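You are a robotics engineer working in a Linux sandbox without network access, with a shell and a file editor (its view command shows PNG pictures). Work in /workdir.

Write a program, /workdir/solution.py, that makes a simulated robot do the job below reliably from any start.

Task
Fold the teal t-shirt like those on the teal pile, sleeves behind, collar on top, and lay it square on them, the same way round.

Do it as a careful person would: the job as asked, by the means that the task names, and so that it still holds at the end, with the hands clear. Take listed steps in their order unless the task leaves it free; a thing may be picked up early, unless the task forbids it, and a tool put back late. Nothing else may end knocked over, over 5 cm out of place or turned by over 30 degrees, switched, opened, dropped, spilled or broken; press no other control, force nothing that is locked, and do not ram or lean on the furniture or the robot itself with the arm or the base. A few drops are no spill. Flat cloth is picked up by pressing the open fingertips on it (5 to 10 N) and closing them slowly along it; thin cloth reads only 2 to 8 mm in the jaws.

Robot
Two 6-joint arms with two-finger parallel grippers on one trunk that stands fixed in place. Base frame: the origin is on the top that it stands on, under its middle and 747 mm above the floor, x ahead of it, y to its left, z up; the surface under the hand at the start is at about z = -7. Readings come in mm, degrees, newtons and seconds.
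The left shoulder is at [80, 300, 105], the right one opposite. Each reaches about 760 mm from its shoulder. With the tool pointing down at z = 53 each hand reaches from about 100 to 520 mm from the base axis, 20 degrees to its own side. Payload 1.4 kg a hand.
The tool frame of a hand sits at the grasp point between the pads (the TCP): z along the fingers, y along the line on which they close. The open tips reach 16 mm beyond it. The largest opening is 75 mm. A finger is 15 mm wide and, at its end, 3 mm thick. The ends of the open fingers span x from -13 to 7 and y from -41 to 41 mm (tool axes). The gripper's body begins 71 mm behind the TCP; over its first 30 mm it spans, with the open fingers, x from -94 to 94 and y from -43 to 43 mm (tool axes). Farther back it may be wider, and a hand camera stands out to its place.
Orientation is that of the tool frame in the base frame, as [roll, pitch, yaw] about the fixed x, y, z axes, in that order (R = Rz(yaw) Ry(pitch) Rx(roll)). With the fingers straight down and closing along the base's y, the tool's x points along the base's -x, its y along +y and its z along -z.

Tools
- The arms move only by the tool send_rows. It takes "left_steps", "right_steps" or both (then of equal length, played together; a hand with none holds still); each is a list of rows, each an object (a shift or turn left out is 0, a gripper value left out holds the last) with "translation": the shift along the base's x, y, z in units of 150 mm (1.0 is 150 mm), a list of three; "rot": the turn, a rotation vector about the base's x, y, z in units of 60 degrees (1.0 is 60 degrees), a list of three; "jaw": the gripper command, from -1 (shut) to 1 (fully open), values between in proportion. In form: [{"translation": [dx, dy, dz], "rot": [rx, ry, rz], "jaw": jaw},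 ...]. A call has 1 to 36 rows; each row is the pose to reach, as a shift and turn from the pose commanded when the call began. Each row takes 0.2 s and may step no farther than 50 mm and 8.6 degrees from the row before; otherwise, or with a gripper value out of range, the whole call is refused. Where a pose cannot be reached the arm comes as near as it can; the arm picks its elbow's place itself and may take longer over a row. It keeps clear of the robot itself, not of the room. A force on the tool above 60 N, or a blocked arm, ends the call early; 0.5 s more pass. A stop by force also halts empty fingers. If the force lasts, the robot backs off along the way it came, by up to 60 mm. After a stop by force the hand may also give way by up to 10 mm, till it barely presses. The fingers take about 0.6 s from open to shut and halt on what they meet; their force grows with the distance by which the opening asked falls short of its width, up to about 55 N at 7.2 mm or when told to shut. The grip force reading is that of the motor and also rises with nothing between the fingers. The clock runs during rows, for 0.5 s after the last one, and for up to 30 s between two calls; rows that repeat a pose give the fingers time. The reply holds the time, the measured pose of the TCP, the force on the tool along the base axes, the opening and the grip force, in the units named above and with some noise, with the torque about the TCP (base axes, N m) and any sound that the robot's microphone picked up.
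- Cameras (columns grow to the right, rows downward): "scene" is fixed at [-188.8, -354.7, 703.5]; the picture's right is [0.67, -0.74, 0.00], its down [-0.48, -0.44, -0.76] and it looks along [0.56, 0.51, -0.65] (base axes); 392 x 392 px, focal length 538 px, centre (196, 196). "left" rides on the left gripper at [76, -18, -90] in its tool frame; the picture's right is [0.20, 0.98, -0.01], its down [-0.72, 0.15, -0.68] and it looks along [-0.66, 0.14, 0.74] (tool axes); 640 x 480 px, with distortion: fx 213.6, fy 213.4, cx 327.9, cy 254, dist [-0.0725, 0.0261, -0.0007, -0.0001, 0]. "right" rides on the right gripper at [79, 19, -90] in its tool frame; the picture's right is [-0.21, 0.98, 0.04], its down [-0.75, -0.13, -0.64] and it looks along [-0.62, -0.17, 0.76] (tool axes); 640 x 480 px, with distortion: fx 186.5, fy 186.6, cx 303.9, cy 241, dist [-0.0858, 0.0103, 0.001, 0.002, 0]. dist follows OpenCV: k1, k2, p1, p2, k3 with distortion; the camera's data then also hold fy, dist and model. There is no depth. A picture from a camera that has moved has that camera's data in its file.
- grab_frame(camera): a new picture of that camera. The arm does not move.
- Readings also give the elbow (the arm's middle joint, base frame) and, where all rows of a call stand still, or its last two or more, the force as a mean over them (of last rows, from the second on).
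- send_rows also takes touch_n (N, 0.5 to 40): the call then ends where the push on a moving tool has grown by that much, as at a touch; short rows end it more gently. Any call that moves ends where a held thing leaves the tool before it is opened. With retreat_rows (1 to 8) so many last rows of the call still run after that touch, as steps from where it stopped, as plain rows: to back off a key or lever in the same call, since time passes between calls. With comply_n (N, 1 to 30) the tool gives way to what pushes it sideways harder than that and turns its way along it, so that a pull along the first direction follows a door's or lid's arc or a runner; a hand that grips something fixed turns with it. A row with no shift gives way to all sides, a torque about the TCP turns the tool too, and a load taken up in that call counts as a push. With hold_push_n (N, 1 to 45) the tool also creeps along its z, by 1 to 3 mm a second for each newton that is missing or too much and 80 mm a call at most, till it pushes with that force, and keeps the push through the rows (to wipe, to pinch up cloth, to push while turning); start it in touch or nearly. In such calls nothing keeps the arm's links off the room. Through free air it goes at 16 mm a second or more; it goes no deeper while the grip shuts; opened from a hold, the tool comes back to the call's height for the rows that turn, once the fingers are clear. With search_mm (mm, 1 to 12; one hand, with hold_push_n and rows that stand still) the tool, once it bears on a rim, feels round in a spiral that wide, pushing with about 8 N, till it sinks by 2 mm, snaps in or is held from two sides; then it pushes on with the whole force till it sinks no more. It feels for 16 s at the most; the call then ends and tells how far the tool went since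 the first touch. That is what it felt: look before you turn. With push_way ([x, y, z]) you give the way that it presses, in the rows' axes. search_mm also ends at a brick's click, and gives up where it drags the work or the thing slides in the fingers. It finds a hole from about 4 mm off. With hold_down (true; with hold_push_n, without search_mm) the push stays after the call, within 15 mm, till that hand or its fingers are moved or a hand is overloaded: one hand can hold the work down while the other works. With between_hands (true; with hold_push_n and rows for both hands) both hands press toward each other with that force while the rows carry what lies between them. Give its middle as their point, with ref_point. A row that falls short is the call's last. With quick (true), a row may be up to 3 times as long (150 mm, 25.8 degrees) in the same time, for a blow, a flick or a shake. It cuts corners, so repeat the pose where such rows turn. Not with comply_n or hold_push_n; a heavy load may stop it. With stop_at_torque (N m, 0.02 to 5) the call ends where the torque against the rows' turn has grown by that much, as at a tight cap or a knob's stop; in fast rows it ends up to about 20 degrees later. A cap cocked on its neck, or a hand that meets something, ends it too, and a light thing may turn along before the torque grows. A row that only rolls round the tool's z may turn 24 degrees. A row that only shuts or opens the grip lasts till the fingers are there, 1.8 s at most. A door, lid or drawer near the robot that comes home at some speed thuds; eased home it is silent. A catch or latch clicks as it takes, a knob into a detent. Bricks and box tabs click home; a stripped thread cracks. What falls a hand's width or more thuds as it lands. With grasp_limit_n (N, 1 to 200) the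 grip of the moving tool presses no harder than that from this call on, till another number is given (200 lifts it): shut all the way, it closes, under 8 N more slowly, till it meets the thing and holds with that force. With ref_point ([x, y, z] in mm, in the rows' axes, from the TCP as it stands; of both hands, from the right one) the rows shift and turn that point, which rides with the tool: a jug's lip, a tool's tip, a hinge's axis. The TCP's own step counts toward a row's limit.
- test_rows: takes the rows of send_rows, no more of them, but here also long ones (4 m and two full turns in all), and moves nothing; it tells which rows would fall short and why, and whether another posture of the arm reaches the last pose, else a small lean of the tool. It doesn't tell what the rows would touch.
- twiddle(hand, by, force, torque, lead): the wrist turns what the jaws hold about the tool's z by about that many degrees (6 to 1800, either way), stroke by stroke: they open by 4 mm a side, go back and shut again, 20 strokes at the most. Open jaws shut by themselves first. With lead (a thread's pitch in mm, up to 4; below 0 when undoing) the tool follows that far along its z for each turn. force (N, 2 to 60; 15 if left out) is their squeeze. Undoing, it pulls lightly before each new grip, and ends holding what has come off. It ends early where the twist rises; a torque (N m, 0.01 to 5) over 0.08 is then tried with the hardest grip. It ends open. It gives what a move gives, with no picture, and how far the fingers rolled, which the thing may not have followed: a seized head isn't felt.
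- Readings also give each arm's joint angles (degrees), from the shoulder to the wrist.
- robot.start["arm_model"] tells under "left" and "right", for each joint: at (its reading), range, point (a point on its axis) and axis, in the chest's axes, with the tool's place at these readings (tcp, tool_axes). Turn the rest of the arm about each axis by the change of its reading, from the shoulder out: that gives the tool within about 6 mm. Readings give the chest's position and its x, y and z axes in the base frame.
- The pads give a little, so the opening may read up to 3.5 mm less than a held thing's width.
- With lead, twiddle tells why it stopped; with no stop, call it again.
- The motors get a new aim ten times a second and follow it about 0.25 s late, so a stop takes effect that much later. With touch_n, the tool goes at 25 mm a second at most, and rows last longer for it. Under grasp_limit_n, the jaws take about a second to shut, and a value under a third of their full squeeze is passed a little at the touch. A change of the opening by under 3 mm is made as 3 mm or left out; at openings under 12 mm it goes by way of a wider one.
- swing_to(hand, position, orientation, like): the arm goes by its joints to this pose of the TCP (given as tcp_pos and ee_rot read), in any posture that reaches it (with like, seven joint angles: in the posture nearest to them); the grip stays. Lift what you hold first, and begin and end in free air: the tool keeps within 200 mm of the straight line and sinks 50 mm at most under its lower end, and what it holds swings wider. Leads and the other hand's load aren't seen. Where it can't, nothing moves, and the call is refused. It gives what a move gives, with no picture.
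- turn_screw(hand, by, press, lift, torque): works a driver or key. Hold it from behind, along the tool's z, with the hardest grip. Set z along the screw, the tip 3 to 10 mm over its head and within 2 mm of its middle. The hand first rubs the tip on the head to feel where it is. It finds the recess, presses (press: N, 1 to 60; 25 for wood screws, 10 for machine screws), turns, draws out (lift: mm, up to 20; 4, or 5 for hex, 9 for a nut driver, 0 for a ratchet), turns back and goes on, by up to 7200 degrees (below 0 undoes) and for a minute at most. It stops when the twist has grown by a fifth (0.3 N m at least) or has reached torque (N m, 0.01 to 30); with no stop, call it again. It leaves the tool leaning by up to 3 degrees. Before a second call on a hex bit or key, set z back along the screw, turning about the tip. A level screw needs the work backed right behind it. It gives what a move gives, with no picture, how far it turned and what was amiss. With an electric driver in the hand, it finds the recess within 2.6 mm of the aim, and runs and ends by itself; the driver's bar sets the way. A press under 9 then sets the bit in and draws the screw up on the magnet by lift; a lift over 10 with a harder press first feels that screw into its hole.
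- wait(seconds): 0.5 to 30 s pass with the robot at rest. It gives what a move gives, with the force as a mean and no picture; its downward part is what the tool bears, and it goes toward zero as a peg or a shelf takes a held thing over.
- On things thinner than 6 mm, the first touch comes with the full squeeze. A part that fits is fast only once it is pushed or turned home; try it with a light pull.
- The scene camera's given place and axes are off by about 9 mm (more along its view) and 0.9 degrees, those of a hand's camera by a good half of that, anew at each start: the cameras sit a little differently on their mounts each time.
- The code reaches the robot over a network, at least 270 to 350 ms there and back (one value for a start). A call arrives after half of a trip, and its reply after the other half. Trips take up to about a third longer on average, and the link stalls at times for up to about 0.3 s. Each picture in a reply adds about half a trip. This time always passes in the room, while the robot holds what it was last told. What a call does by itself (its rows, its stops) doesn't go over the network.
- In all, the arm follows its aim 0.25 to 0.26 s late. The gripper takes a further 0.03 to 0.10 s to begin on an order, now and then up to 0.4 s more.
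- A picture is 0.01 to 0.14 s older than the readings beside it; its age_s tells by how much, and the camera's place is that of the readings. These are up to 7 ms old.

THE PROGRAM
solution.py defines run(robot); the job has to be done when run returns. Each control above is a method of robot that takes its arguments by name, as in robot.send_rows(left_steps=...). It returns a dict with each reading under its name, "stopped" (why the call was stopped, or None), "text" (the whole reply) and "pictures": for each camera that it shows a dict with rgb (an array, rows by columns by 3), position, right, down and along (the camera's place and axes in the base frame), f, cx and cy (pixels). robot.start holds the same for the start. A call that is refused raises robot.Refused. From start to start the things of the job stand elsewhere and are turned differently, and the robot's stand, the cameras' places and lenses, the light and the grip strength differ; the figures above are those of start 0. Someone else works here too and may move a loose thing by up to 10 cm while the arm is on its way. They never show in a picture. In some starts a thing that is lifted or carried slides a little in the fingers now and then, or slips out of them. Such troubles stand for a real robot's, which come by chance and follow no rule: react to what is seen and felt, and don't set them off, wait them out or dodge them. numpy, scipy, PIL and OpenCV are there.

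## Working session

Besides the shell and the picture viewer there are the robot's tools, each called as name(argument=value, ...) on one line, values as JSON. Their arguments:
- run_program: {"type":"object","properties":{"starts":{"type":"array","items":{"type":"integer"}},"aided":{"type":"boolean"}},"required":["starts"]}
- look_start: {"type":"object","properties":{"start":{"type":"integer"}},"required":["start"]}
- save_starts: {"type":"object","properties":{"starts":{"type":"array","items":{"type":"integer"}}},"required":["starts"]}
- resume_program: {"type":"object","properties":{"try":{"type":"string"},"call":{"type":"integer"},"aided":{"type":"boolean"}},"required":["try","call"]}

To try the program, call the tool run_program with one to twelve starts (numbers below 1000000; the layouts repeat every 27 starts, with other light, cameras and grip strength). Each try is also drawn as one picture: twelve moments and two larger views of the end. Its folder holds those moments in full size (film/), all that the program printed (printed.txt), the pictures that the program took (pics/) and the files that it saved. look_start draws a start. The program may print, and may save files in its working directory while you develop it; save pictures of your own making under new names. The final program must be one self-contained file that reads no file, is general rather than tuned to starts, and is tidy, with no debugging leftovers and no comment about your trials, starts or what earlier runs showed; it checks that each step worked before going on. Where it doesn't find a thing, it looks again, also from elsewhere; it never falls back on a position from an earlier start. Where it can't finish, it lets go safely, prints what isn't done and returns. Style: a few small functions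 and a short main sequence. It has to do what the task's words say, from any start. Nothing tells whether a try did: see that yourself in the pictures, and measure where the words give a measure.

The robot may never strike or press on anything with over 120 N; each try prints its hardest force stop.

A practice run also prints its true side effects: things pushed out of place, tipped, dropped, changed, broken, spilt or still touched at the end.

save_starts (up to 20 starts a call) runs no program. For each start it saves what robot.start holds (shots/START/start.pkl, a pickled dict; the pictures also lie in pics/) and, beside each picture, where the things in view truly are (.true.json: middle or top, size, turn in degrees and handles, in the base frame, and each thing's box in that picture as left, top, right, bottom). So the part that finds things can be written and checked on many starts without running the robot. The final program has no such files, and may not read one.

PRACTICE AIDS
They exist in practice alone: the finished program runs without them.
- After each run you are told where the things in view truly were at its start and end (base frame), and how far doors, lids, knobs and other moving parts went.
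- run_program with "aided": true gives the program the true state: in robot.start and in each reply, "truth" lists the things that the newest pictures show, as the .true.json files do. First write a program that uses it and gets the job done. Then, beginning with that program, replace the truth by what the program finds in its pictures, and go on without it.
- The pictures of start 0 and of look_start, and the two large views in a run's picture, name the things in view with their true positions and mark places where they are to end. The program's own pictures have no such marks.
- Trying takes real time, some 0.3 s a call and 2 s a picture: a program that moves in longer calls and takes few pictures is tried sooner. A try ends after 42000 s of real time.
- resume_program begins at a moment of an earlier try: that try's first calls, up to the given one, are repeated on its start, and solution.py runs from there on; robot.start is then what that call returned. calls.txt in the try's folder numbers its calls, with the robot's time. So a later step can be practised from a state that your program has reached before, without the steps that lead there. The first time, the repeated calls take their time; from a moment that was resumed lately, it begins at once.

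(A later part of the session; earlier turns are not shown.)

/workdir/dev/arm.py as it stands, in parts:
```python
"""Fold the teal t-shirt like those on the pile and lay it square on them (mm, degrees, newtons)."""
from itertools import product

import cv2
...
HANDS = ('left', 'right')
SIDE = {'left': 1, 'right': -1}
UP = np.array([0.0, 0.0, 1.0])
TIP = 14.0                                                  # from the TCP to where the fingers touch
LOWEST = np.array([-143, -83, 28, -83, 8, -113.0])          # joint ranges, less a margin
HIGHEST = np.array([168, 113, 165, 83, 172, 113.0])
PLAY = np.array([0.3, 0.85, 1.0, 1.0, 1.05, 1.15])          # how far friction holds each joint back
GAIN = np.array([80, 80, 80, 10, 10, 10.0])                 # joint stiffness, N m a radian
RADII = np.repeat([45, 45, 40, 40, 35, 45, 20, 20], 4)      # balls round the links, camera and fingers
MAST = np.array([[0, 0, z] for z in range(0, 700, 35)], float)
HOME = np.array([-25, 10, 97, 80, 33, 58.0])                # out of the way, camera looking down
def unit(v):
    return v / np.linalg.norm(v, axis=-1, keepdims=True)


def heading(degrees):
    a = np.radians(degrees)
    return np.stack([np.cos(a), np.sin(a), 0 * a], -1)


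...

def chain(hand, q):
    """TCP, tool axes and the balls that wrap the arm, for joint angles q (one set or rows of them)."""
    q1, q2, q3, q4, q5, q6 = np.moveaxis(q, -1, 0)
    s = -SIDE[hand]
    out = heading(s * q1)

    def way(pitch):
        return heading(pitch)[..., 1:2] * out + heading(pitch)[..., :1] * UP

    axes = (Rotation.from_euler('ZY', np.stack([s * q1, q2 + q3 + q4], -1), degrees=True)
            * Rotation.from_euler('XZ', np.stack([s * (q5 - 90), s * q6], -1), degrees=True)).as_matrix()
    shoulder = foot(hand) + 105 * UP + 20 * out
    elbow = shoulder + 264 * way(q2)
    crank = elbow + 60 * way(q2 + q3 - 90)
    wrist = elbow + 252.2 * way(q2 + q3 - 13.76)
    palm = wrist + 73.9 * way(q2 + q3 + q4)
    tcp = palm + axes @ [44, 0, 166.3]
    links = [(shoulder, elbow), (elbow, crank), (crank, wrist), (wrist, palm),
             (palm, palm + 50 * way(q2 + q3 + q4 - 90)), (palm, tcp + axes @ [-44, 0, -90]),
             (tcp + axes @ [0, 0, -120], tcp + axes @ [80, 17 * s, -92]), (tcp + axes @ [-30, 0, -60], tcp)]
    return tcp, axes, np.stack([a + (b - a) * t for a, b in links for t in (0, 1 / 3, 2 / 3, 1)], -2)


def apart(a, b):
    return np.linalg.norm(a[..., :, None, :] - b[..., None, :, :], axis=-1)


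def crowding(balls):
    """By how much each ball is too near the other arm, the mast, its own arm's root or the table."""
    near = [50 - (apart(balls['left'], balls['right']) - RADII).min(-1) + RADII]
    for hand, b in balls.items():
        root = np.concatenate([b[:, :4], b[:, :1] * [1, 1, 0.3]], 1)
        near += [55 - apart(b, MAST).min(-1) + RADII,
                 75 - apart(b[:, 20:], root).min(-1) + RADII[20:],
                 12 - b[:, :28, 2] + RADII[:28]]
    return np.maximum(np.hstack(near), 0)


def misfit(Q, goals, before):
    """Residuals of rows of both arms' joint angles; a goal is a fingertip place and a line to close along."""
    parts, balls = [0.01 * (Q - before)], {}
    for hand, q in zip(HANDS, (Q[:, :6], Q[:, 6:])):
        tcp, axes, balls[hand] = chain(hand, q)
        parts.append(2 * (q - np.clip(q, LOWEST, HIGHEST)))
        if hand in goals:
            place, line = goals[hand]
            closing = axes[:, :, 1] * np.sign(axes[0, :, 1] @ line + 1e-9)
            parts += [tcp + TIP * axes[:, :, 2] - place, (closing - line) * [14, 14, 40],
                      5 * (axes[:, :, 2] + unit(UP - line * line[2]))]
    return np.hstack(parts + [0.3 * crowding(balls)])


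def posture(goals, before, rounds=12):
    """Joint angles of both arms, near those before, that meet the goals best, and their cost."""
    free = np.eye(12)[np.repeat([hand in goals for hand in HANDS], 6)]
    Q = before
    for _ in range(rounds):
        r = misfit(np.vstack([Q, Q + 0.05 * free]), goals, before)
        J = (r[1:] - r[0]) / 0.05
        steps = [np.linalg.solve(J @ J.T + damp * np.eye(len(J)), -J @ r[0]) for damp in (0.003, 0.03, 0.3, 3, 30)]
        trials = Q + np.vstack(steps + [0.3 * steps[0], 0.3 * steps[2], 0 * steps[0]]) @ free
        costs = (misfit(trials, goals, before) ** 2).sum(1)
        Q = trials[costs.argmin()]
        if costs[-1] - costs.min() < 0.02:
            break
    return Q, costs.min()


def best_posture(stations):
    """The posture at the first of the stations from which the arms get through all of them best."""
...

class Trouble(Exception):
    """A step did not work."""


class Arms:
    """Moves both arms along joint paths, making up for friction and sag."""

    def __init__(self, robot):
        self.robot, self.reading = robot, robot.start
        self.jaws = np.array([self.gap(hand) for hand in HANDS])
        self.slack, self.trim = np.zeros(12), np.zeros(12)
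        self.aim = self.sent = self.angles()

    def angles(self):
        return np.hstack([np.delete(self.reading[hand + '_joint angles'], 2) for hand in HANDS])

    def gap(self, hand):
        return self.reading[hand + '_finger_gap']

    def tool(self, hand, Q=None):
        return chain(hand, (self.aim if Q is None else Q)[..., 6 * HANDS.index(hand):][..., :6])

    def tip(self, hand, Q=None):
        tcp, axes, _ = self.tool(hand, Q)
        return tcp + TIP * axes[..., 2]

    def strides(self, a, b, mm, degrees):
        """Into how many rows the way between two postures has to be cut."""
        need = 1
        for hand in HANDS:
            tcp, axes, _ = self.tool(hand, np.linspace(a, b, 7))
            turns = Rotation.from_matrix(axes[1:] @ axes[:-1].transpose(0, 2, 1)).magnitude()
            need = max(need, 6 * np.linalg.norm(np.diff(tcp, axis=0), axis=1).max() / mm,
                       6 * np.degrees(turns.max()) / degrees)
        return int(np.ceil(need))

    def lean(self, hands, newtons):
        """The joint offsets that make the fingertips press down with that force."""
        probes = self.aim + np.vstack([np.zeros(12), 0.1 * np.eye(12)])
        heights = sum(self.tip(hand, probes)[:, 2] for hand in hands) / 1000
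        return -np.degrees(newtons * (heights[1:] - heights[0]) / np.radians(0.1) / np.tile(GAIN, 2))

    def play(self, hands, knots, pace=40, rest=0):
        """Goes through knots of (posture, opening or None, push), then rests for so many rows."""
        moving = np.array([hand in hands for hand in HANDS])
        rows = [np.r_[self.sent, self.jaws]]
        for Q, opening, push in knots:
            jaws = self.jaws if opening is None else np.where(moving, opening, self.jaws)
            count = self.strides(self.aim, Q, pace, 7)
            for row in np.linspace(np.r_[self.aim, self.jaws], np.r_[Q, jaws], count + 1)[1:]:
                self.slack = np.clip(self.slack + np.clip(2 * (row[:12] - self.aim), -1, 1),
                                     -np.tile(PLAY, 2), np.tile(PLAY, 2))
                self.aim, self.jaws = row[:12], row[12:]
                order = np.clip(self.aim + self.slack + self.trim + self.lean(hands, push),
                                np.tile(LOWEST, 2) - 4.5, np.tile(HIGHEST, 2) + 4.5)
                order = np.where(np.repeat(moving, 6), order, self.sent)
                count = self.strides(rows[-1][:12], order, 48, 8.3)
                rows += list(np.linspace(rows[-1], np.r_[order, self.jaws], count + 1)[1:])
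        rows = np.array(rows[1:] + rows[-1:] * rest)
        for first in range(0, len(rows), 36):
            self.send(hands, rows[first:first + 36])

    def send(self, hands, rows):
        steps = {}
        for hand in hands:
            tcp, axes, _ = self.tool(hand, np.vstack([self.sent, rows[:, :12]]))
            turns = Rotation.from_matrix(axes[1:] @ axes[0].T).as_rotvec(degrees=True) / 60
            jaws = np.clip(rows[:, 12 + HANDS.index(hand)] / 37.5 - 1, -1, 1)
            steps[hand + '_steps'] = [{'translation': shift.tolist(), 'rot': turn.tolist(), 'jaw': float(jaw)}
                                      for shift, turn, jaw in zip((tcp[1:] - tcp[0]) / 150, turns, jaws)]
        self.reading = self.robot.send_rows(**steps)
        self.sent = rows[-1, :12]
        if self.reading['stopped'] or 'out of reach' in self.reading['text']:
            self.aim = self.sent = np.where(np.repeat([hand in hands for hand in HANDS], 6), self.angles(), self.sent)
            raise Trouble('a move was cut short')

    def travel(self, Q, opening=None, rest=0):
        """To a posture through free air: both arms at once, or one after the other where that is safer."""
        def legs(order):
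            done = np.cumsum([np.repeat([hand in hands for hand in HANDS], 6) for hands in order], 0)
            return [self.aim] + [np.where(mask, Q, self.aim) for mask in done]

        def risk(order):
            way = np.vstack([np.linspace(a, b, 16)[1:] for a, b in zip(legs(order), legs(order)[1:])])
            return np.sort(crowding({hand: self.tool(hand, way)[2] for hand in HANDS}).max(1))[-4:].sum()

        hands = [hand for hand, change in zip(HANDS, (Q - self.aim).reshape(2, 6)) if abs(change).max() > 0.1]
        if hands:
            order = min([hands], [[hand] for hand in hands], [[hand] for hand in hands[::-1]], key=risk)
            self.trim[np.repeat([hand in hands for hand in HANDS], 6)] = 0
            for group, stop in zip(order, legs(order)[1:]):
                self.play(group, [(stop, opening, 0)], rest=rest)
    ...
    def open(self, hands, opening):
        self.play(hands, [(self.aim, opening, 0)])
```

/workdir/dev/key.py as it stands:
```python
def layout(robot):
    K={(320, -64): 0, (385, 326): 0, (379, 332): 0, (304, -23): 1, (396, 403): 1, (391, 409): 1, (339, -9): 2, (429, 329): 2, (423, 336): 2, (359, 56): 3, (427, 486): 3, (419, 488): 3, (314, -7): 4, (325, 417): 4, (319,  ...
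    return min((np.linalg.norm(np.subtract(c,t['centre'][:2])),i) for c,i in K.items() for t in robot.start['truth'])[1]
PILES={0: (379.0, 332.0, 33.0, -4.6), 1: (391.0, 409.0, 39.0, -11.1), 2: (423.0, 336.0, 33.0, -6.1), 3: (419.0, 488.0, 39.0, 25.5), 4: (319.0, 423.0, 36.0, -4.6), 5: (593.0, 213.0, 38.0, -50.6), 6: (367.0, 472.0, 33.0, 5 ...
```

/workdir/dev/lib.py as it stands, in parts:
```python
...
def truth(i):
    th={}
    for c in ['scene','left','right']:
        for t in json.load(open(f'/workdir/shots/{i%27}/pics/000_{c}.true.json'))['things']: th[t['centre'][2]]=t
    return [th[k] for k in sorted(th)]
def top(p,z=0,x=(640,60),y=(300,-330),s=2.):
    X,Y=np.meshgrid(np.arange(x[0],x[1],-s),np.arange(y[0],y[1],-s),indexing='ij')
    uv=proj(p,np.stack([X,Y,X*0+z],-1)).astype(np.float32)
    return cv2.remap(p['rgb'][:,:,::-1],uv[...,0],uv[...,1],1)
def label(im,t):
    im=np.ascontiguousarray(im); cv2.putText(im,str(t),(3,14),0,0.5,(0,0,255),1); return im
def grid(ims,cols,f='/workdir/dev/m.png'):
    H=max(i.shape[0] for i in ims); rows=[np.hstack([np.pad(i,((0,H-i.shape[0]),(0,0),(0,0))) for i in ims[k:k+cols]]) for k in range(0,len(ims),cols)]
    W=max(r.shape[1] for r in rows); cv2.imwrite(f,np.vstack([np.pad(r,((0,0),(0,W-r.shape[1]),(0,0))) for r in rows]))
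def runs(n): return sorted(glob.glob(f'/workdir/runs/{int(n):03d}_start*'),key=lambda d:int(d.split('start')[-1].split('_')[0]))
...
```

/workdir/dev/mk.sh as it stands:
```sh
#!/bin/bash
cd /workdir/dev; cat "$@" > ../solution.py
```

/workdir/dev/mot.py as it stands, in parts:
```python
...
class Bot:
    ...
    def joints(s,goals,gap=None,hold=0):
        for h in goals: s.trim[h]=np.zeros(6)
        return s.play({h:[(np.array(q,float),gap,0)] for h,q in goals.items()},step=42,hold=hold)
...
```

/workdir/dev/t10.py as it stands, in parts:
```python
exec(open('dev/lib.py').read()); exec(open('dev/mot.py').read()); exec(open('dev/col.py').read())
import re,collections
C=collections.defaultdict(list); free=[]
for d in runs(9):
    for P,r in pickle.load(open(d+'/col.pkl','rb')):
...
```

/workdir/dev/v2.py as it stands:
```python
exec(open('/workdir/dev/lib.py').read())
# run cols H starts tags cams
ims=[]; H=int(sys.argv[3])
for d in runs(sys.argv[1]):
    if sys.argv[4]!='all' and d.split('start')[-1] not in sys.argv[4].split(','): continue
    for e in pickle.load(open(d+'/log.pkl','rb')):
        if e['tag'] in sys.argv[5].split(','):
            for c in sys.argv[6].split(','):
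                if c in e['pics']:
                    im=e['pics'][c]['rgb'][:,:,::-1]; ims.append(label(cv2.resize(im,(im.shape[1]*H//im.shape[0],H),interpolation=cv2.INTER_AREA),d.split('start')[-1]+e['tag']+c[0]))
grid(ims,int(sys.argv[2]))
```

View /workdir/dev/m.png

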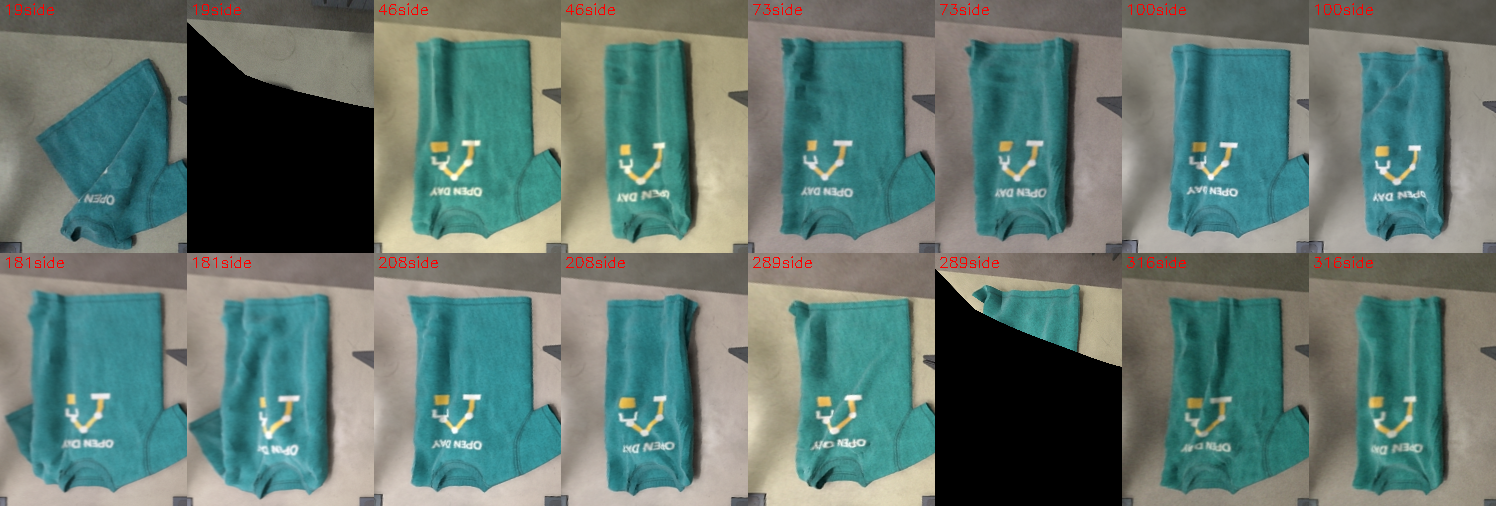

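```bash
cd /workdir/dev && cp arm.py old/arm11.py && cp e.py old/e11.py && python3 - <<'E'
s=open('arm.py').read()
s=s.replace("from itertools import product\n","import re\nfrom itertools import product\n")
s=s.replace("np.repeat([45, 45, 40, 40, 35, 45, 20, 20], 4) ","np.repeat([52, 52, 42, 42, 42, 45, 20, 20], 4) ")
s=s.replace("palm + 50 * way","palm + 75 * way")
s=s.replace("[-143, -83, 28, -83, 8, -113.0]","[-143, -82, 36, -82, 8, -112.0]").replace("[168, 113, 165, 83, 172, 113.0]","[168, 112, 165, 82, 172, 112.0]")
s=s.replace("75 - apart(b[:, 20:], root)","70 - apart(b[:, 20:], root)")
s=s[:s.index('class Arms')]+'''class Arms:
    """Queues joint paths for both arms and plays them, making up for friction and sag."""

    def __init__(self, robot):
        self.robot, self.reading, self.queue = robot, robot.start, []
        self.jaws = {hand: self.gap(hand) for hand in HANDS}
        self.push = dict.fromkeys(HANDS, 0)
        self.aim, self.sent, self.slack = self.angles(), self.angles(), np.zeros(12)

    def angles(self):
        return np.hstack([np.delete(self.reading[hand + '_joint angles'], 2) for hand in HANDS])

    def gap(self, hand):
        return self.reading[hand + '_finger_gap']

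    def lean(self):
        """The joint offsets that make the fingertips press down as hard as asked."""
        probes = self.aim + np.vstack([np.zeros(12), 0.1 * np.eye(12)])
        work = sum(tip(hand, probes)[:, 2] * newtons for hand, newtons in self.push.items()) / 1000
        return -np.degrees((work[1:] - work[0]) / np.radians(0.1) / GAIN)

    def step(self, Q, pace=40):
        for aim in np.linspace(self.aim, Q, strides(self.aim, Q, pace, 7) + 1)[1:]:
            self.slack = np.clip(self.slack + np.clip(2 * (aim - self.aim), -1, 1), -PLAY, PLAY)
            self.aim = aim
            order = np.clip(aim + self.slack + self.lean(), np.tile(LOWEST, 2) - 2.5, np.tile(HIGHEST, 2) + 2.5)
            self.queue.append(np.r_[order, [self.jaws[hand] for hand in HANDS]])

    def grip(self, hands, opening):
        self.jaws.update(dict.fromkeys(hands, opening))
        self.step(self.aim)

    def press(self, hands, newtons):
        self.push.update(dict.fromkeys(hands, newtons))
        self.step(self.aim)

    def travel(self, Q):
        """To a posture through free air: both arms at once, or one after the other where that is safer."""
        def risk(stops):
            way = np.vstack([np.linspace(a, b, 16)[1:] for a, b in zip([self.aim] + stops, stops)])
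            return np.sort(crowding({hand: chain(hand, way)[2] for hand in HANDS}).max(1))[-4:].sum()

        for stop in min([[Q]] + [[np.where(joints([hand]), Q, self.aim), Q] for hand in HANDS], key=risk):
            self.step(stop)

    def follow(self, stations, pace=25):
        """The fingertips go straight from station to station, so many mm a row."""
        here = {hand: (tip(hand, self.aim), chain(hand, self.aim)[1][:, 1]) for hand in stations[0]}
        for goals in stations:
            count = int(max(np.linalg.norm(goals[hand][0] - here[hand][0]) for hand in goals) / pace) + 1
            for t in np.arange(1, count + 1) / count:
                between = {hand: ((1 - t) * here[hand][0] + t * place,
                                  unit((1 - t) * here[hand][1] * np.sign(here[hand][1] @ line) + t * line))
                           for hand, (place, line) in goals.items()}
                self.step(posture(between, self.aim)[0], 1.3 * pace)
            here = goals

    def go(self, rest=0):
        """Plays the queue, then so many rows at rest. A row that falls short is passed over."""
        orders, self.queue = self.queue + self.queue[-1:] * rest, []
        while orders:
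            rows = []
            for a, b in zip([self.sent] + orders, orders):
                rows += list(np.linspace(np.r_[a[:12], b[12:]], b, strides(a[:12], b[:12], 48, 8.3) + 1)[1:])
            self.reading = self.robot.send_rows(**as_steps(self.sent, np.array(rows[:36])))
            cut = re.search(r'row (\\d+)', self.reading['text'])
            if self.reading['stopped'] or 'out of reach' in self.reading['text']:
                self.sent = self.angles() + self.slack + self.lean()
                if self.reading['stopped']:
                    self.aim = self.angles()
                    raise Trouble('a move was stopped: ' + self.reading['stopped'])
                orders = rows[max(int(cut[1]), strides(rows[0][:12], orders[0][:12], 48, 8.3) + 1):]
            else:
                self.sent, orders = rows[:36][-1][:12], rows[36:]

    def settle(self, rest=1):
        """Comes to rest and takes what the arms then lack into account from here on."""
        self.go(rest)
        self.sent = self.angles() + self.slack
'''
s=s.replace('''class Trouble''','''def strides(a, b, mm, degrees):
    """Into how many rows the way between two postures has to be cut."""
    need = 1
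    for hand in HANDS:
        tcp, axes, _ = chain(hand, np.linspace(a, b, 7))
        turns = Rotation.from_matrix(axes[1:] @ axes[:-1].transpose(0, 2, 1)).magnitude()
        need = max(need, 6 * np.linalg.norm(np.diff(tcp, axis=0), axis=1).max() / mm,
                   6 * np.degrees(turns.max()) / degrees)
    return int(np.ceil(need))


def as_steps(start, rows):
    """The arguments of send_rows for rows of twelve joint angles and two openings."""
    steps = {}
    for hand, openings in zip(HANDS, rows[:, 12:].T):
        tcp, axes, _ = chain(hand, np.vstack([start, rows[:, :12]]))
        turns = Rotation.from_matrix(axes[1:] @ axes[0].T).as_rotvec(degrees=True) / 60
        steps[hand + '_steps'] = [{'translation': shift.tolist(), 'rot': turn.tolist(), 'jaw': min(jaw / 37.5 - 1, 1)}
                                  for shift, turn, jaw in zip((tcp[1:] - tcp[0]) / 150, turns, openings.tolist())]
    return steps


class Trouble''')
s=s.replace('''def chain(hand, q):
    """TCP, tool axes and the balls that wrap the arm, for joint angles q (one set or rows of them)."""
    q1, q2, q3, q4, q5, q6 = np.moveaxis(q, -1, 0)''','''def joints(hands):
    return np.repeat([hand in hands for hand in HANDS], 6)


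def chain(hand, Q):
    """A hand's TCP and tool axes, and the balls that wrap its arm, at a posture or at rows of postures."""
    q1, q2, q3, q4, q5, q6 = np.moveaxis(Q[..., joints([hand])], -1, 0)''')
s=s.replace('''def apart(''','''def tip(hand, Q):
    tcp, axes, _ = chain(hand, Q)
    return tcp + TIP * axes[..., 2]


def apart(''')
s=s.replace("balls[hand] = chain(hand, q)","balls[hand] = chain(hand, Q)")
s=s.replace("np.eye(12)[np.repeat([hand in goals for hand in HANDS], 6)]","np.eye(12)[joints(goals)]")
s=s.replace("PLAY = np.array([0.3, 0.85, 1.0, 1.0, 1.05, 1.15])  ","PLAY = np.tile([0.3, 0.85, 1.0, 1.0, 1.05, 1.15], 2)").replace("GAIN = np.array([80, 80, 80, 10, 10, 10.0])  ","GAIN = np.tile([80, 80, 80, 10, 10, 10.0], 2)")
open('arm.py','w').write(s)
E
cat > dbg.py <<'E'


import time, pickle
np.set_printoptions(precision=1,suppress=True,linewidth=200)
T0=time.time(); LOG=[]
def log(*a):
    with open('log.txt','a') as f: print(*a,file=f)
def show(s,tag,hands=HANDS):
    r=s.reading
    log(tag,'real',round(time.time()-T0),'sim',r['clock'], *[l for l in r['text'].split('\n') if 'sound' in l],
        *[f"| {h[0]} {tip(h,s.aim).round()} err {(tip(h,s.angles())-tip(h,s.aim)).round()} Fz {r[h+'_contact_force'][2]} gap {r[h+'_finger_gap']} {r[h+'_grasp_force']:.0f}N" for h in hands])
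def pics(s,tag,*cams):
    e={'tag':tag,'r':{k:v for k,v in s.reading.items() if k!='pictures'},'pics':{}}; T=[]
    for c in cams or ('left','right','scene'):
        r=s.robot.grab_frame(camera=c); e['pics'][c]=r['pictures'][c]; T+=r.get('truth',[])
    e['truth']=T; LOG.append(e); pickle.dump(LOG,open('log.pkl','wb')); s.truth=T
    for t in T:
        if t['name']=='teal t-shirt':
            log('    truth',tag,'c',t['centre'],'size',t.get('size'),'top',t['top_z'],'own',t['own_corners'],'neck',t['neck']); return t
Arms.show=show; Arms.pics=pics
class Spy:
    def __init__(s,r): s.r=r; s.start=r.start; s.Refused=r.Refused; s.grab_frame=r.grab_frame
    def send_rows(s,**k):
        r=s.r.send_rows(**k)
        if r['stopped'] or 'reach' in r['text']: log('!!STOP',r['clock'],r['stopped'],*[l for l in r['text'].split('\n') if 'reach' in l])
        return r
E
cat > guard.py <<'E'
_run=run
def run(robot):
    import traceback
    try: _run(Spy(robot))
    except Exception: log('!!CRASH',traceback.format_exc()); print('crash')
E
cat > fake.py <<'E'
"""kinematic dry run of solution.py (no cloth)"""
import os,time
exec(open('/workdir/dev/lib.py').read())
class Robot:
    class Refused(Exception): pass
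    def __init__(s,i):
        s.start=pickle.load(open(f'/workdir/shots/{i}/start.pkl','rb')); s.start['truth']=truth(i); s.r=dict(s.start); s.t=0; s.w=[]; s.all=[]
    def grab_frame(s,camera): s.t+=.5; return {'pictures':{camera:{}},'truth':s.start['truth']}
    def hook(s,rows):
        s.Q=rows[-1]; s.all.append(rows); c=g['crowding']({h:g['chain'](h,rows[:,:12])[2] for h in SIDE})
        if c.max()>22: k=c.max(0).argmax(); s.w.append((round(s.t),round(c.max()),'arms' if k<32 else 'mast' if (k-32)%72<32 else 'root' if (k-32)%72<44 else 'floor'))
    def send_rows(s,**kw):
        r=dict(s.r)
        for j,h in enumerate(SIDE):
            rows=kw.get(h+'_steps')
            assert len(rows)<=36; n=len(rows); p,R=np.zeros(3),Rot.identity()
            for row in rows:
                p2=150*np.array(row['translation']); R2=Rot.from_rotvec(60*np.array(row['rot']),degrees=True)
                assert np.linalg.norm(p2-p)<=50 and (R2*R.inv()).magnitude()<=np.radians(8.6)
                p,R=p2,R2
            r[h+'_joint angles']=np.insert(s.Q[6*j:6*j+6],2,0); r[h+'_finger_gap']=max(7,s.Q[12+j]); r[h+'_grasp_force']=55
        s.t+=n*.2+.85; r['clock']=round(s.t,1); s.r=r; return r
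os.makedirs('/tmp/fk',exist_ok=True); os.chdir('/tmp/fk')
for i in sys.argv[1:]:
    open('log.txt','w'); g={}; exec(open('/workdir/solution.py').read(),g); r=Robot(int(i)); t0=time.time(); g['DRY']=1
    f=g['as_steps']; g['as_steps']=lambda a,rows:(r.hook(rows),f(a,rows))[1]; g['run'](r)
    print(i,'sim',round(r.t),'cpu',round(time.time()-t0),r.w,*[l[5:].strip() for l in open('log.txt') if l.startswith('plan')])
E
cat > e.py <<'E'
def axes(ang): return heading(ang),heading(ang+90)
def shifted(goals,by): return {h:(p+by,l) for h,(p,l) in goals.items()}
VIEW=np.array([-15,-22,92,68,105,-85.])
def piles(b,tag):
    b.pics(tag,'left'); P={t['centre'][2]:t for t in b.truth if 'folded' in t['name']}; out=[]
    for z in sorted(P):
        C=np.array(P[z]['corners'])[:,:2]; E=np.roll(C,-1,0)-C; e=E[np.argmin(abs(np.linalg.norm(E,axis=1)-186))]
        out.append(np.r_[P[z]['centre'][:2],P[z]['top_z'],(np.degrees(np.arctan2(e[0],-e[1]))+90)%180-90])
    log('PILE',tag,*out); return out[-1]
def slide(b,a,c,F,gap,turn):
    at=lambda t,z=0:{'left':(((1-t)*a+t*c)[:3]+UP*z,heading((1-t)*a[3]+t*c[3]+turn))}
    Q,cost=best_posture([at(0,70),at(0),at(.5),at(1)]); log('plan',round(cost),'goal',c)
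    b.jaws['left']=gap; b.travel(np.where(joints(['left']),Q,b.aim)); b.follow([at(0,25)],20); b.settle()
    b.follow([at(0,0)],12); b.press(['left'],F/2); b.press(['left'],F); b.go(1); b.show('press',['left']); piles(b,'pressed')
    b.follow([at(t) for t in np.linspace(0,1,12)[1:]],14); b.go(1); b.show('slid',['left'])
    b.press(['left'],0); b.follow([at(1,70)]); b.travel(np.r_[VIEW,HOME]); b.go(1)
def run(robot):
    k=layout(robot); b=Arms(robot)
    F,gap,turn={19:(5,75,0),26:(5,75,90),3:(5,75,90),9:(10,75,90),14:(3,75,0),6:(10,75,0),5:(5,75,90),23:(5,0,90)}[k]; log('variant',F,gap,turn)
    b.travel(np.r_[VIEW,HOME]); b.go(1); piles(b,'start'); a=np.array(PILES[k]); c=np.r_[400,350,a[2],-10] if k!=5 else a+[-40,20,0,30]
    slide(b,a,c,F,gap,turn); c=piles(b,'there'); slide(b,c,a,F,gap,turn); piles(b,'back')
E
./mk.sh arm.py dbg.py key.py e.py guard.py; python3 fake.py 19 26 3 9 14 6 5 23; tail -5 /tmp/fk/log.txt
```

```text
19 sim 38 cpu 1 [] 1 goal [400.0 350.0  38.0 -10.0] 1 goal [375.0 420.0  38.0 -70.3]
26 sim 39 cpu 1 [] 1 goal [400.0 350.0  37.0 -10.0] 0 goal [ 408.0  431.0   37.0   64.5]
3 sim 36 cpu 1 [] 1 goal [400.0 350.0  39.0 -10.0] 1 goal [ 419.0  488.0   39.0   25.5]
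9 sim 37 cpu 1 [] 1 goal [400.0 350.0  36.0 -10.0] 0 goal [ 357.0  432.0   36.0   48.3]
14 sim 37 cpu 0 [] 0 goal [400.0 350.0  33.0 -10.0] 0 goal [ 386.0  462.0   33.0   23.0]
6 sim 44 cpu 1 [] 0 goal [400.0 350.0  33.0 -10.0] 0 goal [ 367.0  472.0   33.0    5.3]
5 sim 34 cpu 1 [] 16 goal [553.0 233.0  38.0 -20.6] 22 goal [593.0 213.0  38.0 -50.6]
23 sim 33 cpu 1 [] 1 goal [400.0 350.0  34.0 -10.0] 1 goal [454.0 400.0  34.0 -11.4]
    truth pressed c [324.0, -53.0, -4.0] size None top 3.0 own [[555.0, -221.0, -4.0], [556.0, 112.0, -4.0], [210.0, 199.0, -3.0], [209.0, -305.0, -4.0]] neck [121.0, -52.0, -4.0]
PILE pressed [459.0 393.0  14.0 -14.1] [454.0 400.0  34.0 -11.4]
slid real 0 sim 28.6 | l [ 454.0  400.0   34.0] err [  1.0  -1.0 -12.0] Fz 0.3 gap 7 55N
    truth back c [324.0, -53.0, -4.0] size None top 3.0 own [[555.0, -221.0, -4.0], [556.0, 112.0, -4.0], [210.0, 199.0, -3.0], [209.0, -305.0, -4.0]] neck [121.0, -52.0, -4.0]
PILE back [459.0 393.0  14.0 -14.1] [454.0 400.0  34.0 -11.4]
```

run_program(starts=[19,26,3,9,14,6,5,23], aided=true)

```text
start 19: the program ran to its end; ended at 39 s after 14 calls; force stops 0; side effects: none; picture: runs/012_start19/film.png
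truly, at the start (base frame, mm): teal t-shirt middle [327.0, -19.0, 0.0], its own corners (two of the hem, then the upper outer ends) [[558.0, -187.0, 0.0], [560.0, 146.0, 0.0], [214.0, 234.0, 1.0], [211.0, -270.0, 1.0]], the middle of its top edge [125.0, -18.0, 0.0], 100% lying open; folded teal t-shirt middle [375.0, 420.0, 28.0]; folded teal t-shirt middle [372.0, 412.0, 8.0]
truly, at the end (base frame, mm): teal t-shirt middle [327.0, -19.0, 0.0], its own corners (two of the hem, then the upper outer ends) [[558.0, -187.0, 0.0], [560.0, 146.0, 0.0], [214.0, 234.0, 1.0], [211.0, -270.0, 1.0]], the middle of its top edge [125.0, -18.0, 0.0], 100% lying open; folded teal t-shirt middle [377.0, 398.0, 27.0]; folded teal t-shirt middle [377.0, 390.0, 7.0]

start 26: the program ran to its end; ended at 39 s after 14 calls; force stops 0; side effects: none; picture: runs/012_start26/film.png
truly, at the start (base frame, mm): teal t-shirt middle [284.0, -21.0, -1.0], its own corners (two of the hem, then the upper outer ends) [[516.0, -187.0, -2.0], [516.0, 146.0, -1.0], [170.0, 231.0, -1.0], [170.0, -274.0, -1.0]], the middle of its top edge [82.0, -21.0, -2.0], 100% lying open; folded teal t-shirt middle [408.0, 431.0, 26.0]; folded teal t-shirt middle [416.0, 434.0, 6.0]
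truly, at the end (base frame, mm): teal t-shirt middle [284.0, -21.0, -1.0], its own corners (two of the hem, then the upper outer ends) [[516.0, -187.0, -2.0], [516.0, 146.0, -1.0], [170.0, 231.0, -1.0], [170.0, -274.0, -1.0]], the middle of its top edge [82.0, -21.0, -2.0], 100% lying open; folded teal t-shirt middle [412.0, 413.0, 25.0]; folded teal t-shirt middle [420.0, 413.0, 6.0]

start 3: the program ran to its end; ended at 36 s after 14 calls; force stops 0; side effects: none; picture: runs/012_start3/film.png
truly, at the start (base frame, mm): teal t-shirt middle [359.0, 56.0, 1.0], its own corners (two of the hem, then the upper outer ends) [[618.0, -64.0, 1.0], [556.0, 263.0, 1.0], [200.0, 283.0, 2.0], [294.0, -213.0, 2.0]], the middle of its top edge [160.0, 18.0, 1.0], 100% lying open; folded teal t-shirt middle [419.0, 488.0, 29.0]; folded teal t-shirt middle [427.0, 486.0, 9.0]
truly, at the end (base frame, mm): teal t-shirt middle [359.0, 56.0, 1.0], its own corners (two of the hem, then the upper outer ends) [[618.0, -64.0, 1.0], [556.0, 263.0, 1.0], [200.0, 283.0, 2.0], [294.0, -213.0, 2.0]], the middle of its top edge [160.0, 18.0, 1.0], 100% lying open; folded teal t-shirt middle [421.0, 450.0, 27.0]; folded teal t-shirt middle [429.0, 445.0, 8.0]

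start 9: the program ran to its end; ended at 37 s after 14 calls; force stops 0; side effects: none; picture: runs/012_start9/film.png
truly, at the start (base frame, mm): teal t-shirt middle [392.0, -12.0, -2.0], its own corners (two of the hem, then the upper outer ends) [[638.0, -156.0, -2.0], [607.0, 175.0, -2.0], [254.0, 229.0, -1.0], [301.0, -273.0, -1.0]], the middle of its top edge [190.0, -30.0, -2.0], 100% lying open; folded teal t-shirt middle [357.0, 432.0, 26.0]; folded teal t-shirt middle [366.0, 433.0, 6.0]
truly, at the end (base frame, mm): teal t-shirt middle [392.0, -12.0, -2.0], its own corners (two of the hem, then the upper outer ends) [[638.0, -156.0, -2.0], [607.0, 175.0, -2.0], [254.0, 229.0, -1.0], [301.0, -273.0, -1.0]], the middle of its top edge [190.0, -30.0, -2.0], 100% lying open; folded teal t-shirt middle [367.0, 418.0, 24.0]; folded teal t-shirt middle [376.0, 417.0, 5.0]

start 14: the program ran to its end; ended at 45 s after 14 calls; force stops 0; side effects: none; picture: runs/012_start14/film.png
truly, at the start (base frame, mm): teal t-shirt middle [357.0, 45.0, -5.0], its own corners (two of the hem, then the upper outer ends) [[615.0, -77.0, -6.0], [555.0, 251.0, -5.0], [199.0, 272.0, -5.0], [291.0, -224.0, -5.0]], the middle of its top edge [158.0, 8.0, -6.0], 100% lying open; folded teal t-shirt middle [386.0, 462.0, 23.0]; folded teal t-shirt middle [394.0, 459.0, 3.0]
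truly, at the end (base frame, mm): teal t-shirt middle [357.0, 45.0, -5.0], its own corners (two of the hem, then the upper outer ends) [[615.0, -77.0, -6.0], [555.0, 251.0, -5.0], [199.0, 272.0, -5.0], [291.0, -224.0, -5.0]], the middle of its top edge [158.0, 8.0, -6.0], 100% lying open; folded teal t-shirt middle [391.0, 434.0, 22.0]; folded teal t-shirt middle [399.0, 430.0, 2.0]

start 6: the program ran to its end; ended at 45 s after 14 calls; force stops 0; side effects: none; picture: runs/012_start6/film.png
truly, at the start (base frame, mm): teal t-shirt middle [316.0, 39.0, -6.0], its own corners (two of the hem, then the upper outer ends) [[586.0, -54.0, -6.0], [490.0, 265.0, -6.0], [134.0, 248.0, -5.0], [279.0, -235.0, -5.0]], the middle of its top edge [122.0, -19.0, -6.0], 100% lying open; folded teal t-shirt middle [367.0, 472.0, 22.0]; folded teal t-shirt middle [374.0, 467.0, 2.0]
truly, at the end (base frame, mm): teal t-shirt middle [316.0, 39.0, -6.0], its own corners (two of the hem, then the upper outer ends) [[586.0, -54.0, -6.0], [490.0, 265.0, -6.0], [134.0, 248.0, -5.0], [279.0, -235.0, -5.0]], the middle of its top edge [122.0, -19.0, -6.0], 100% lying open; folded teal t-shirt middle [372.0, 459.0, 20.0]; folded teal t-shirt middle [379.0, 454.0, 1.0]

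start 5: the program ran to its end; ended at 5 s after 2 calls; force stops 0; side effects: none; picture: runs/012_start5/film.png
truly, at the start (base frame, mm): teal t-shirt middle [296.0, 12.0, 1.0], its own corners (two of the hem, then the upper outer ends) [[388.0, -260.0, 0.0], [364.0, 16.0, 14.0], [365.0, 281.0, -1.0], [59.0, -120.0, 0.0]], the middle of its top edge [142.0, 134.0, 0.0], 96% lying open; folded teal t-shirt middle [593.0, 213.0, 28.0]; folded teal t-shirt middle [593.0, 205.0, 8.0]
truly, at the end (base frame, mm): teal t-shirt middle [296.0, 12.0, 1.0], its own corners (two of the hem, then the upper outer ends) [[388.0, -260.0, 0.0], [364.0, 16.0, 14.0], [365.0, 281.0, -1.0], [59.0, -120.0, 0.0]], the middle of its top edge [142.0, 134.0, 0.0], 96% lying open
crash

start 23: the program ran to its end; ended at 34 s after 14 calls; force stops 0; side effects: none; picture: runs/012_start23/film.png
truly, at the start (base frame, mm): teal t-shirt middle [324.0, -53.0, -4.0], its own corners (two of the hem, then the upper outer ends) [[555.0, -221.0, -4.0], [556.0, 112.0, -4.0], [210.0, 199.0, -3.0], [209.0, -305.0, -4.0]], the middle of its top edge [121.0, -52.0, -4.0], 100% lying open; folded teal t-shirt middle [454.0, 400.0, 24.0]; folded teal t-shirt middle [459.0, 393.0, 4.0]
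truly, at the end (base frame, mm): teal t-shirt middle [324.0, -53.0, -4.0], its own corners (two of the hem, then the upper outer ends) [[555.0, -221.0, -4.0], [556.0, 112.0, -4.0], [210.0, 199.0, -3.0], [209.0, -305.0, -4.0]], the middle of its top edge [121.0, -52.0, -4.0], 100% lying open; folded teal t-shirt middle [431.0, 375.0, 23.0]; folded teal t-shirt middle [436.0, 368.0, 4.0]
```

```bash
cd /workdir; for s in 19 26 3 9 14 6 23; do echo == $s; grep -E 'variant|PILE (start|there|back)|slid' runs/012_start$s/log.txt | cut -c1-130; done; python3 dev/v2.py 12 4 300 19,9 start,pressed,back left
```

```text
== 19
variant 5 75 0
PILE start [372.  412.   18.  -72.7] [375.  420.   38.  -70.3]
slid real 39 sim 15.5 | l [400. 350.  38.] err [ -8.   1. -13.] Fz 0.5 gap 74.9 0N
PILE there [389. 356.  18. -30.] [387.  362.   39.  -26.4]
slid real 79 sim 33.9 | l [375. 420.  38.] err [-2. -2. -7.] Fz -0.9 gap 74.9 0N
PILE back [377.  390.   18.   37.1] [377.  398.   39.   40.6]
== 26
variant 5 75 90
PILE start [416.  434.   16.   61.9] [408.  431.   37.   64.5]
slid real 31 sim 16.6 | l [400. 350.  37.] err [  0.   3. -13.] Fz 2.3 gap 75.0 0N
PILE there [418.  355.   17.    6.4] [410. 359.  38.   8.]
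slid real 71 sim 31.6 | l [408. 431.  37.] err [  1.  -2. -10.] Fz -0.5 gap 75.0 0N
PILE back [420.  413.   17.  -60.1] [412.  413.   38.  -57.9]
== 3
variant 5 75 90
PILE start [427. 486.  19.  23.] [419.  488.   39.   25.5]
slid real 39 sim 15.2 | l [400. 350.  39.] err [  4.   4. -16.] Fz 2.8 gap 75.1 0N
PILE there [410.  357.   19.  -11.2] [404. 362.  40.  -9.]
slid real 78 sim 29.9 | l [419. 488.  39.] err [ -1.  -5. -10.] Fz -1.5 gap 75.1 0N
PILE back [429.  445.   19.   10.3] [421.  450.   40.   12.5]
== 9
variant 10 75 90
PILE start [366.  433.   16.   45.9] [357.  432.   36.   48.3]
slid real 31 sim 15.8 | l [400. 350.  36.] err [ -6.   1. -15.] Fz -0.1 gap 75.1 0N
PILE there [406.  357.   16.   -2.1] [400.  362.   37.   -0.3]
slid real 69 sim 30.6 | l [357. 432.  36.] err [  4.  -3. -18.] Fz 2.3 gap 75.1 0N
PILE back [376.  417.   16.  -60.3] [367.  418.   37.  -57.3]
== 14
variant 3 75 0
PILE start [386. 462.  33.  23.]
slid real 34 sim 17.8 | l [400. 350.  33.] err [-2.  1. -9.] Fz 1.5 gap 75.0 0N
PILE there [409.  363.   13.   -4.7] [402.  367.   33.   -2.5]
slid real 88 sim 37.3 | l [386. 462.  33.] err [-0. -1. -5.] Fz -0.3 gap 75.0 0N
PILE back [399.  430.   13.   11.6] [391.  434.   33.  -82.5]
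== 6
variant 10 75 0
PILE start [374.  467.   12.    2.8] [367.  472.   33.    5.3]
slid real 32 sim 17.4 | l [400. 350.  33.] err [ -6.  10. -18.] Fz 2.5 gap 75.0 0N
PILE there [401.  370.   12.  -10.6] [395.  375.   33.   -8.2]
slid real 91 sim 36.9 | l [367. 472.  33.] err [ -5.  -5. -16.] Fz 0.8 gap 75.0 0N
PILE back [379.  454.   12.   84.5] [372.  459.   33.   87.2]
== 23
variant 5 0 90
PILE start [459.  393.   14.  -14.1] [454.  400.   34.  -11.4]
slid real 30 sim 14.7 | l [400. 350.  34.] err [  2.   3. -17.] Fz 2.0 gap 0.0 40N
PILE there [422.  357.   14.  -13.1] [416.  363.   35.  -10.6]
slid real 70 sim 29.4 | l [454. 400.  34.] err [ -3.  -5. -10.] Fz 0.0 gap 0.0 40N
PILE back [436.  368.   14.  -10.6] [431.  375.   35.   -7.8]
```

View /workdir/dev/m.png

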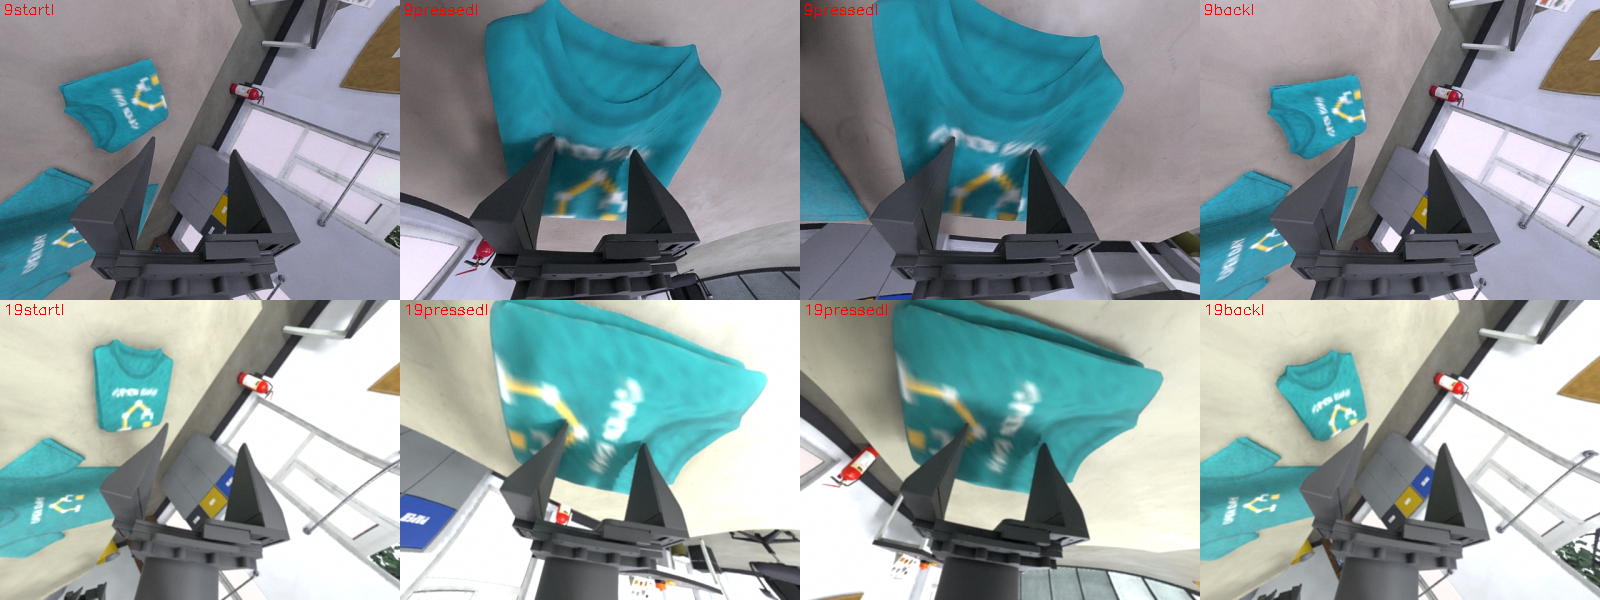

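```bash
cd /workdir; cat > /tmp/a.py <<'E'
exec(open('/workdir/dev/lib.py').read())
ims=[]
for d in runs(12):
    for e in pickle.load(open(d+'/log.pkl','rb')):
        if e['tag']=='pressed': continue
        T=[t for t in e['truth'] if 'folded' in t['name']]
        if not T: continue
        print(d[-8:],e['tag'],[np.linalg.norm(np.diff(np.array(t['corners'])[:3,:2],axis=0),axis=1) for t in T]); c=T[0]['centre']
        ims.append(label(top(e['pics']['left'],z=35,x=(c[0]+170,c[0]-170),y=(c[1]+170,c[1]-170),s=1.4),d[-8:]+e['tag']))
print(T[0])
grid(ims,6)
E
python3 /tmp/a.py
```

```text
2_start3 start [array([ 203.4,  186.1]), array([ 202.5,  184.6])]
2_start3 there [array([ 185.3,  203.1]), array([ 184.5,  207.4])]
2_start3 back [array([ 203.8,  184.4]), array([ 208.2,  184.0])]
2_start6 start [array([ 204.0,  185.8]), array([ 203.4,  185.2])]
2_start6 there [array([ 182.9,  205.0]), array([ 184.2,  207.2])]
2_start6 back [array([ 157.9,  223.3]), array([ 161.6,  225.0])]
2_start9 start [array([ 203.2,  186.3]), array([ 203.1,  185.3])]
2_start9 there [array([ 198.8,  186.0]), array([ 187.1,  206.2])]
2_start9 back [array([ 196.1,  163.0]), array([ 203.8,  162.8])]
_start14 start [array([ 204.4,  186.9])]
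_start14 there [array([ 183.2,  206.6]), array([ 184.6,  207.1])]
_start14 back [array([ 205.8,  159.6]), array([ 207.8,  184.7])]
_start19 start [array([ 186.9,  203.9]), array([ 185.3,  202.8])]
_start19 there [array([ 182.0,  200.5]), array([ 185.9,  202.1])]
_start19 back [array([ 158.2,  224.9]), array([ 161.2,  226.3])]
_start23 start [array([ 186.7,  204.6]), array([ 184.6,  202.7])]
_start23 there [array([ 185.1,  207.2]), array([ 185.8,  207.9])]
_start23 back [array([ 183.7,  198.4]), array([ 184.2,  200.1])]
_start26 start [array([ 203.9,  186.1]), array([ 202.8,  184.8])]
_start26 there [array([ 201.2,  186.8]), array([ 204.0,  188.2])]
_start26 back [array([ 203.1,  160.7]), array([ 206.5,  161.1])]
{'name': 'folded teal t-shirt', 'centre': [412.0, 413.0, 25.0], 'corners': [[456.0, 538.0, 29.0], [284.0, 430.0, 32.0], [368.0, 293.0, 19.0], [542.0, 429.0, 23.0]], 'top_z': 38.0}
```

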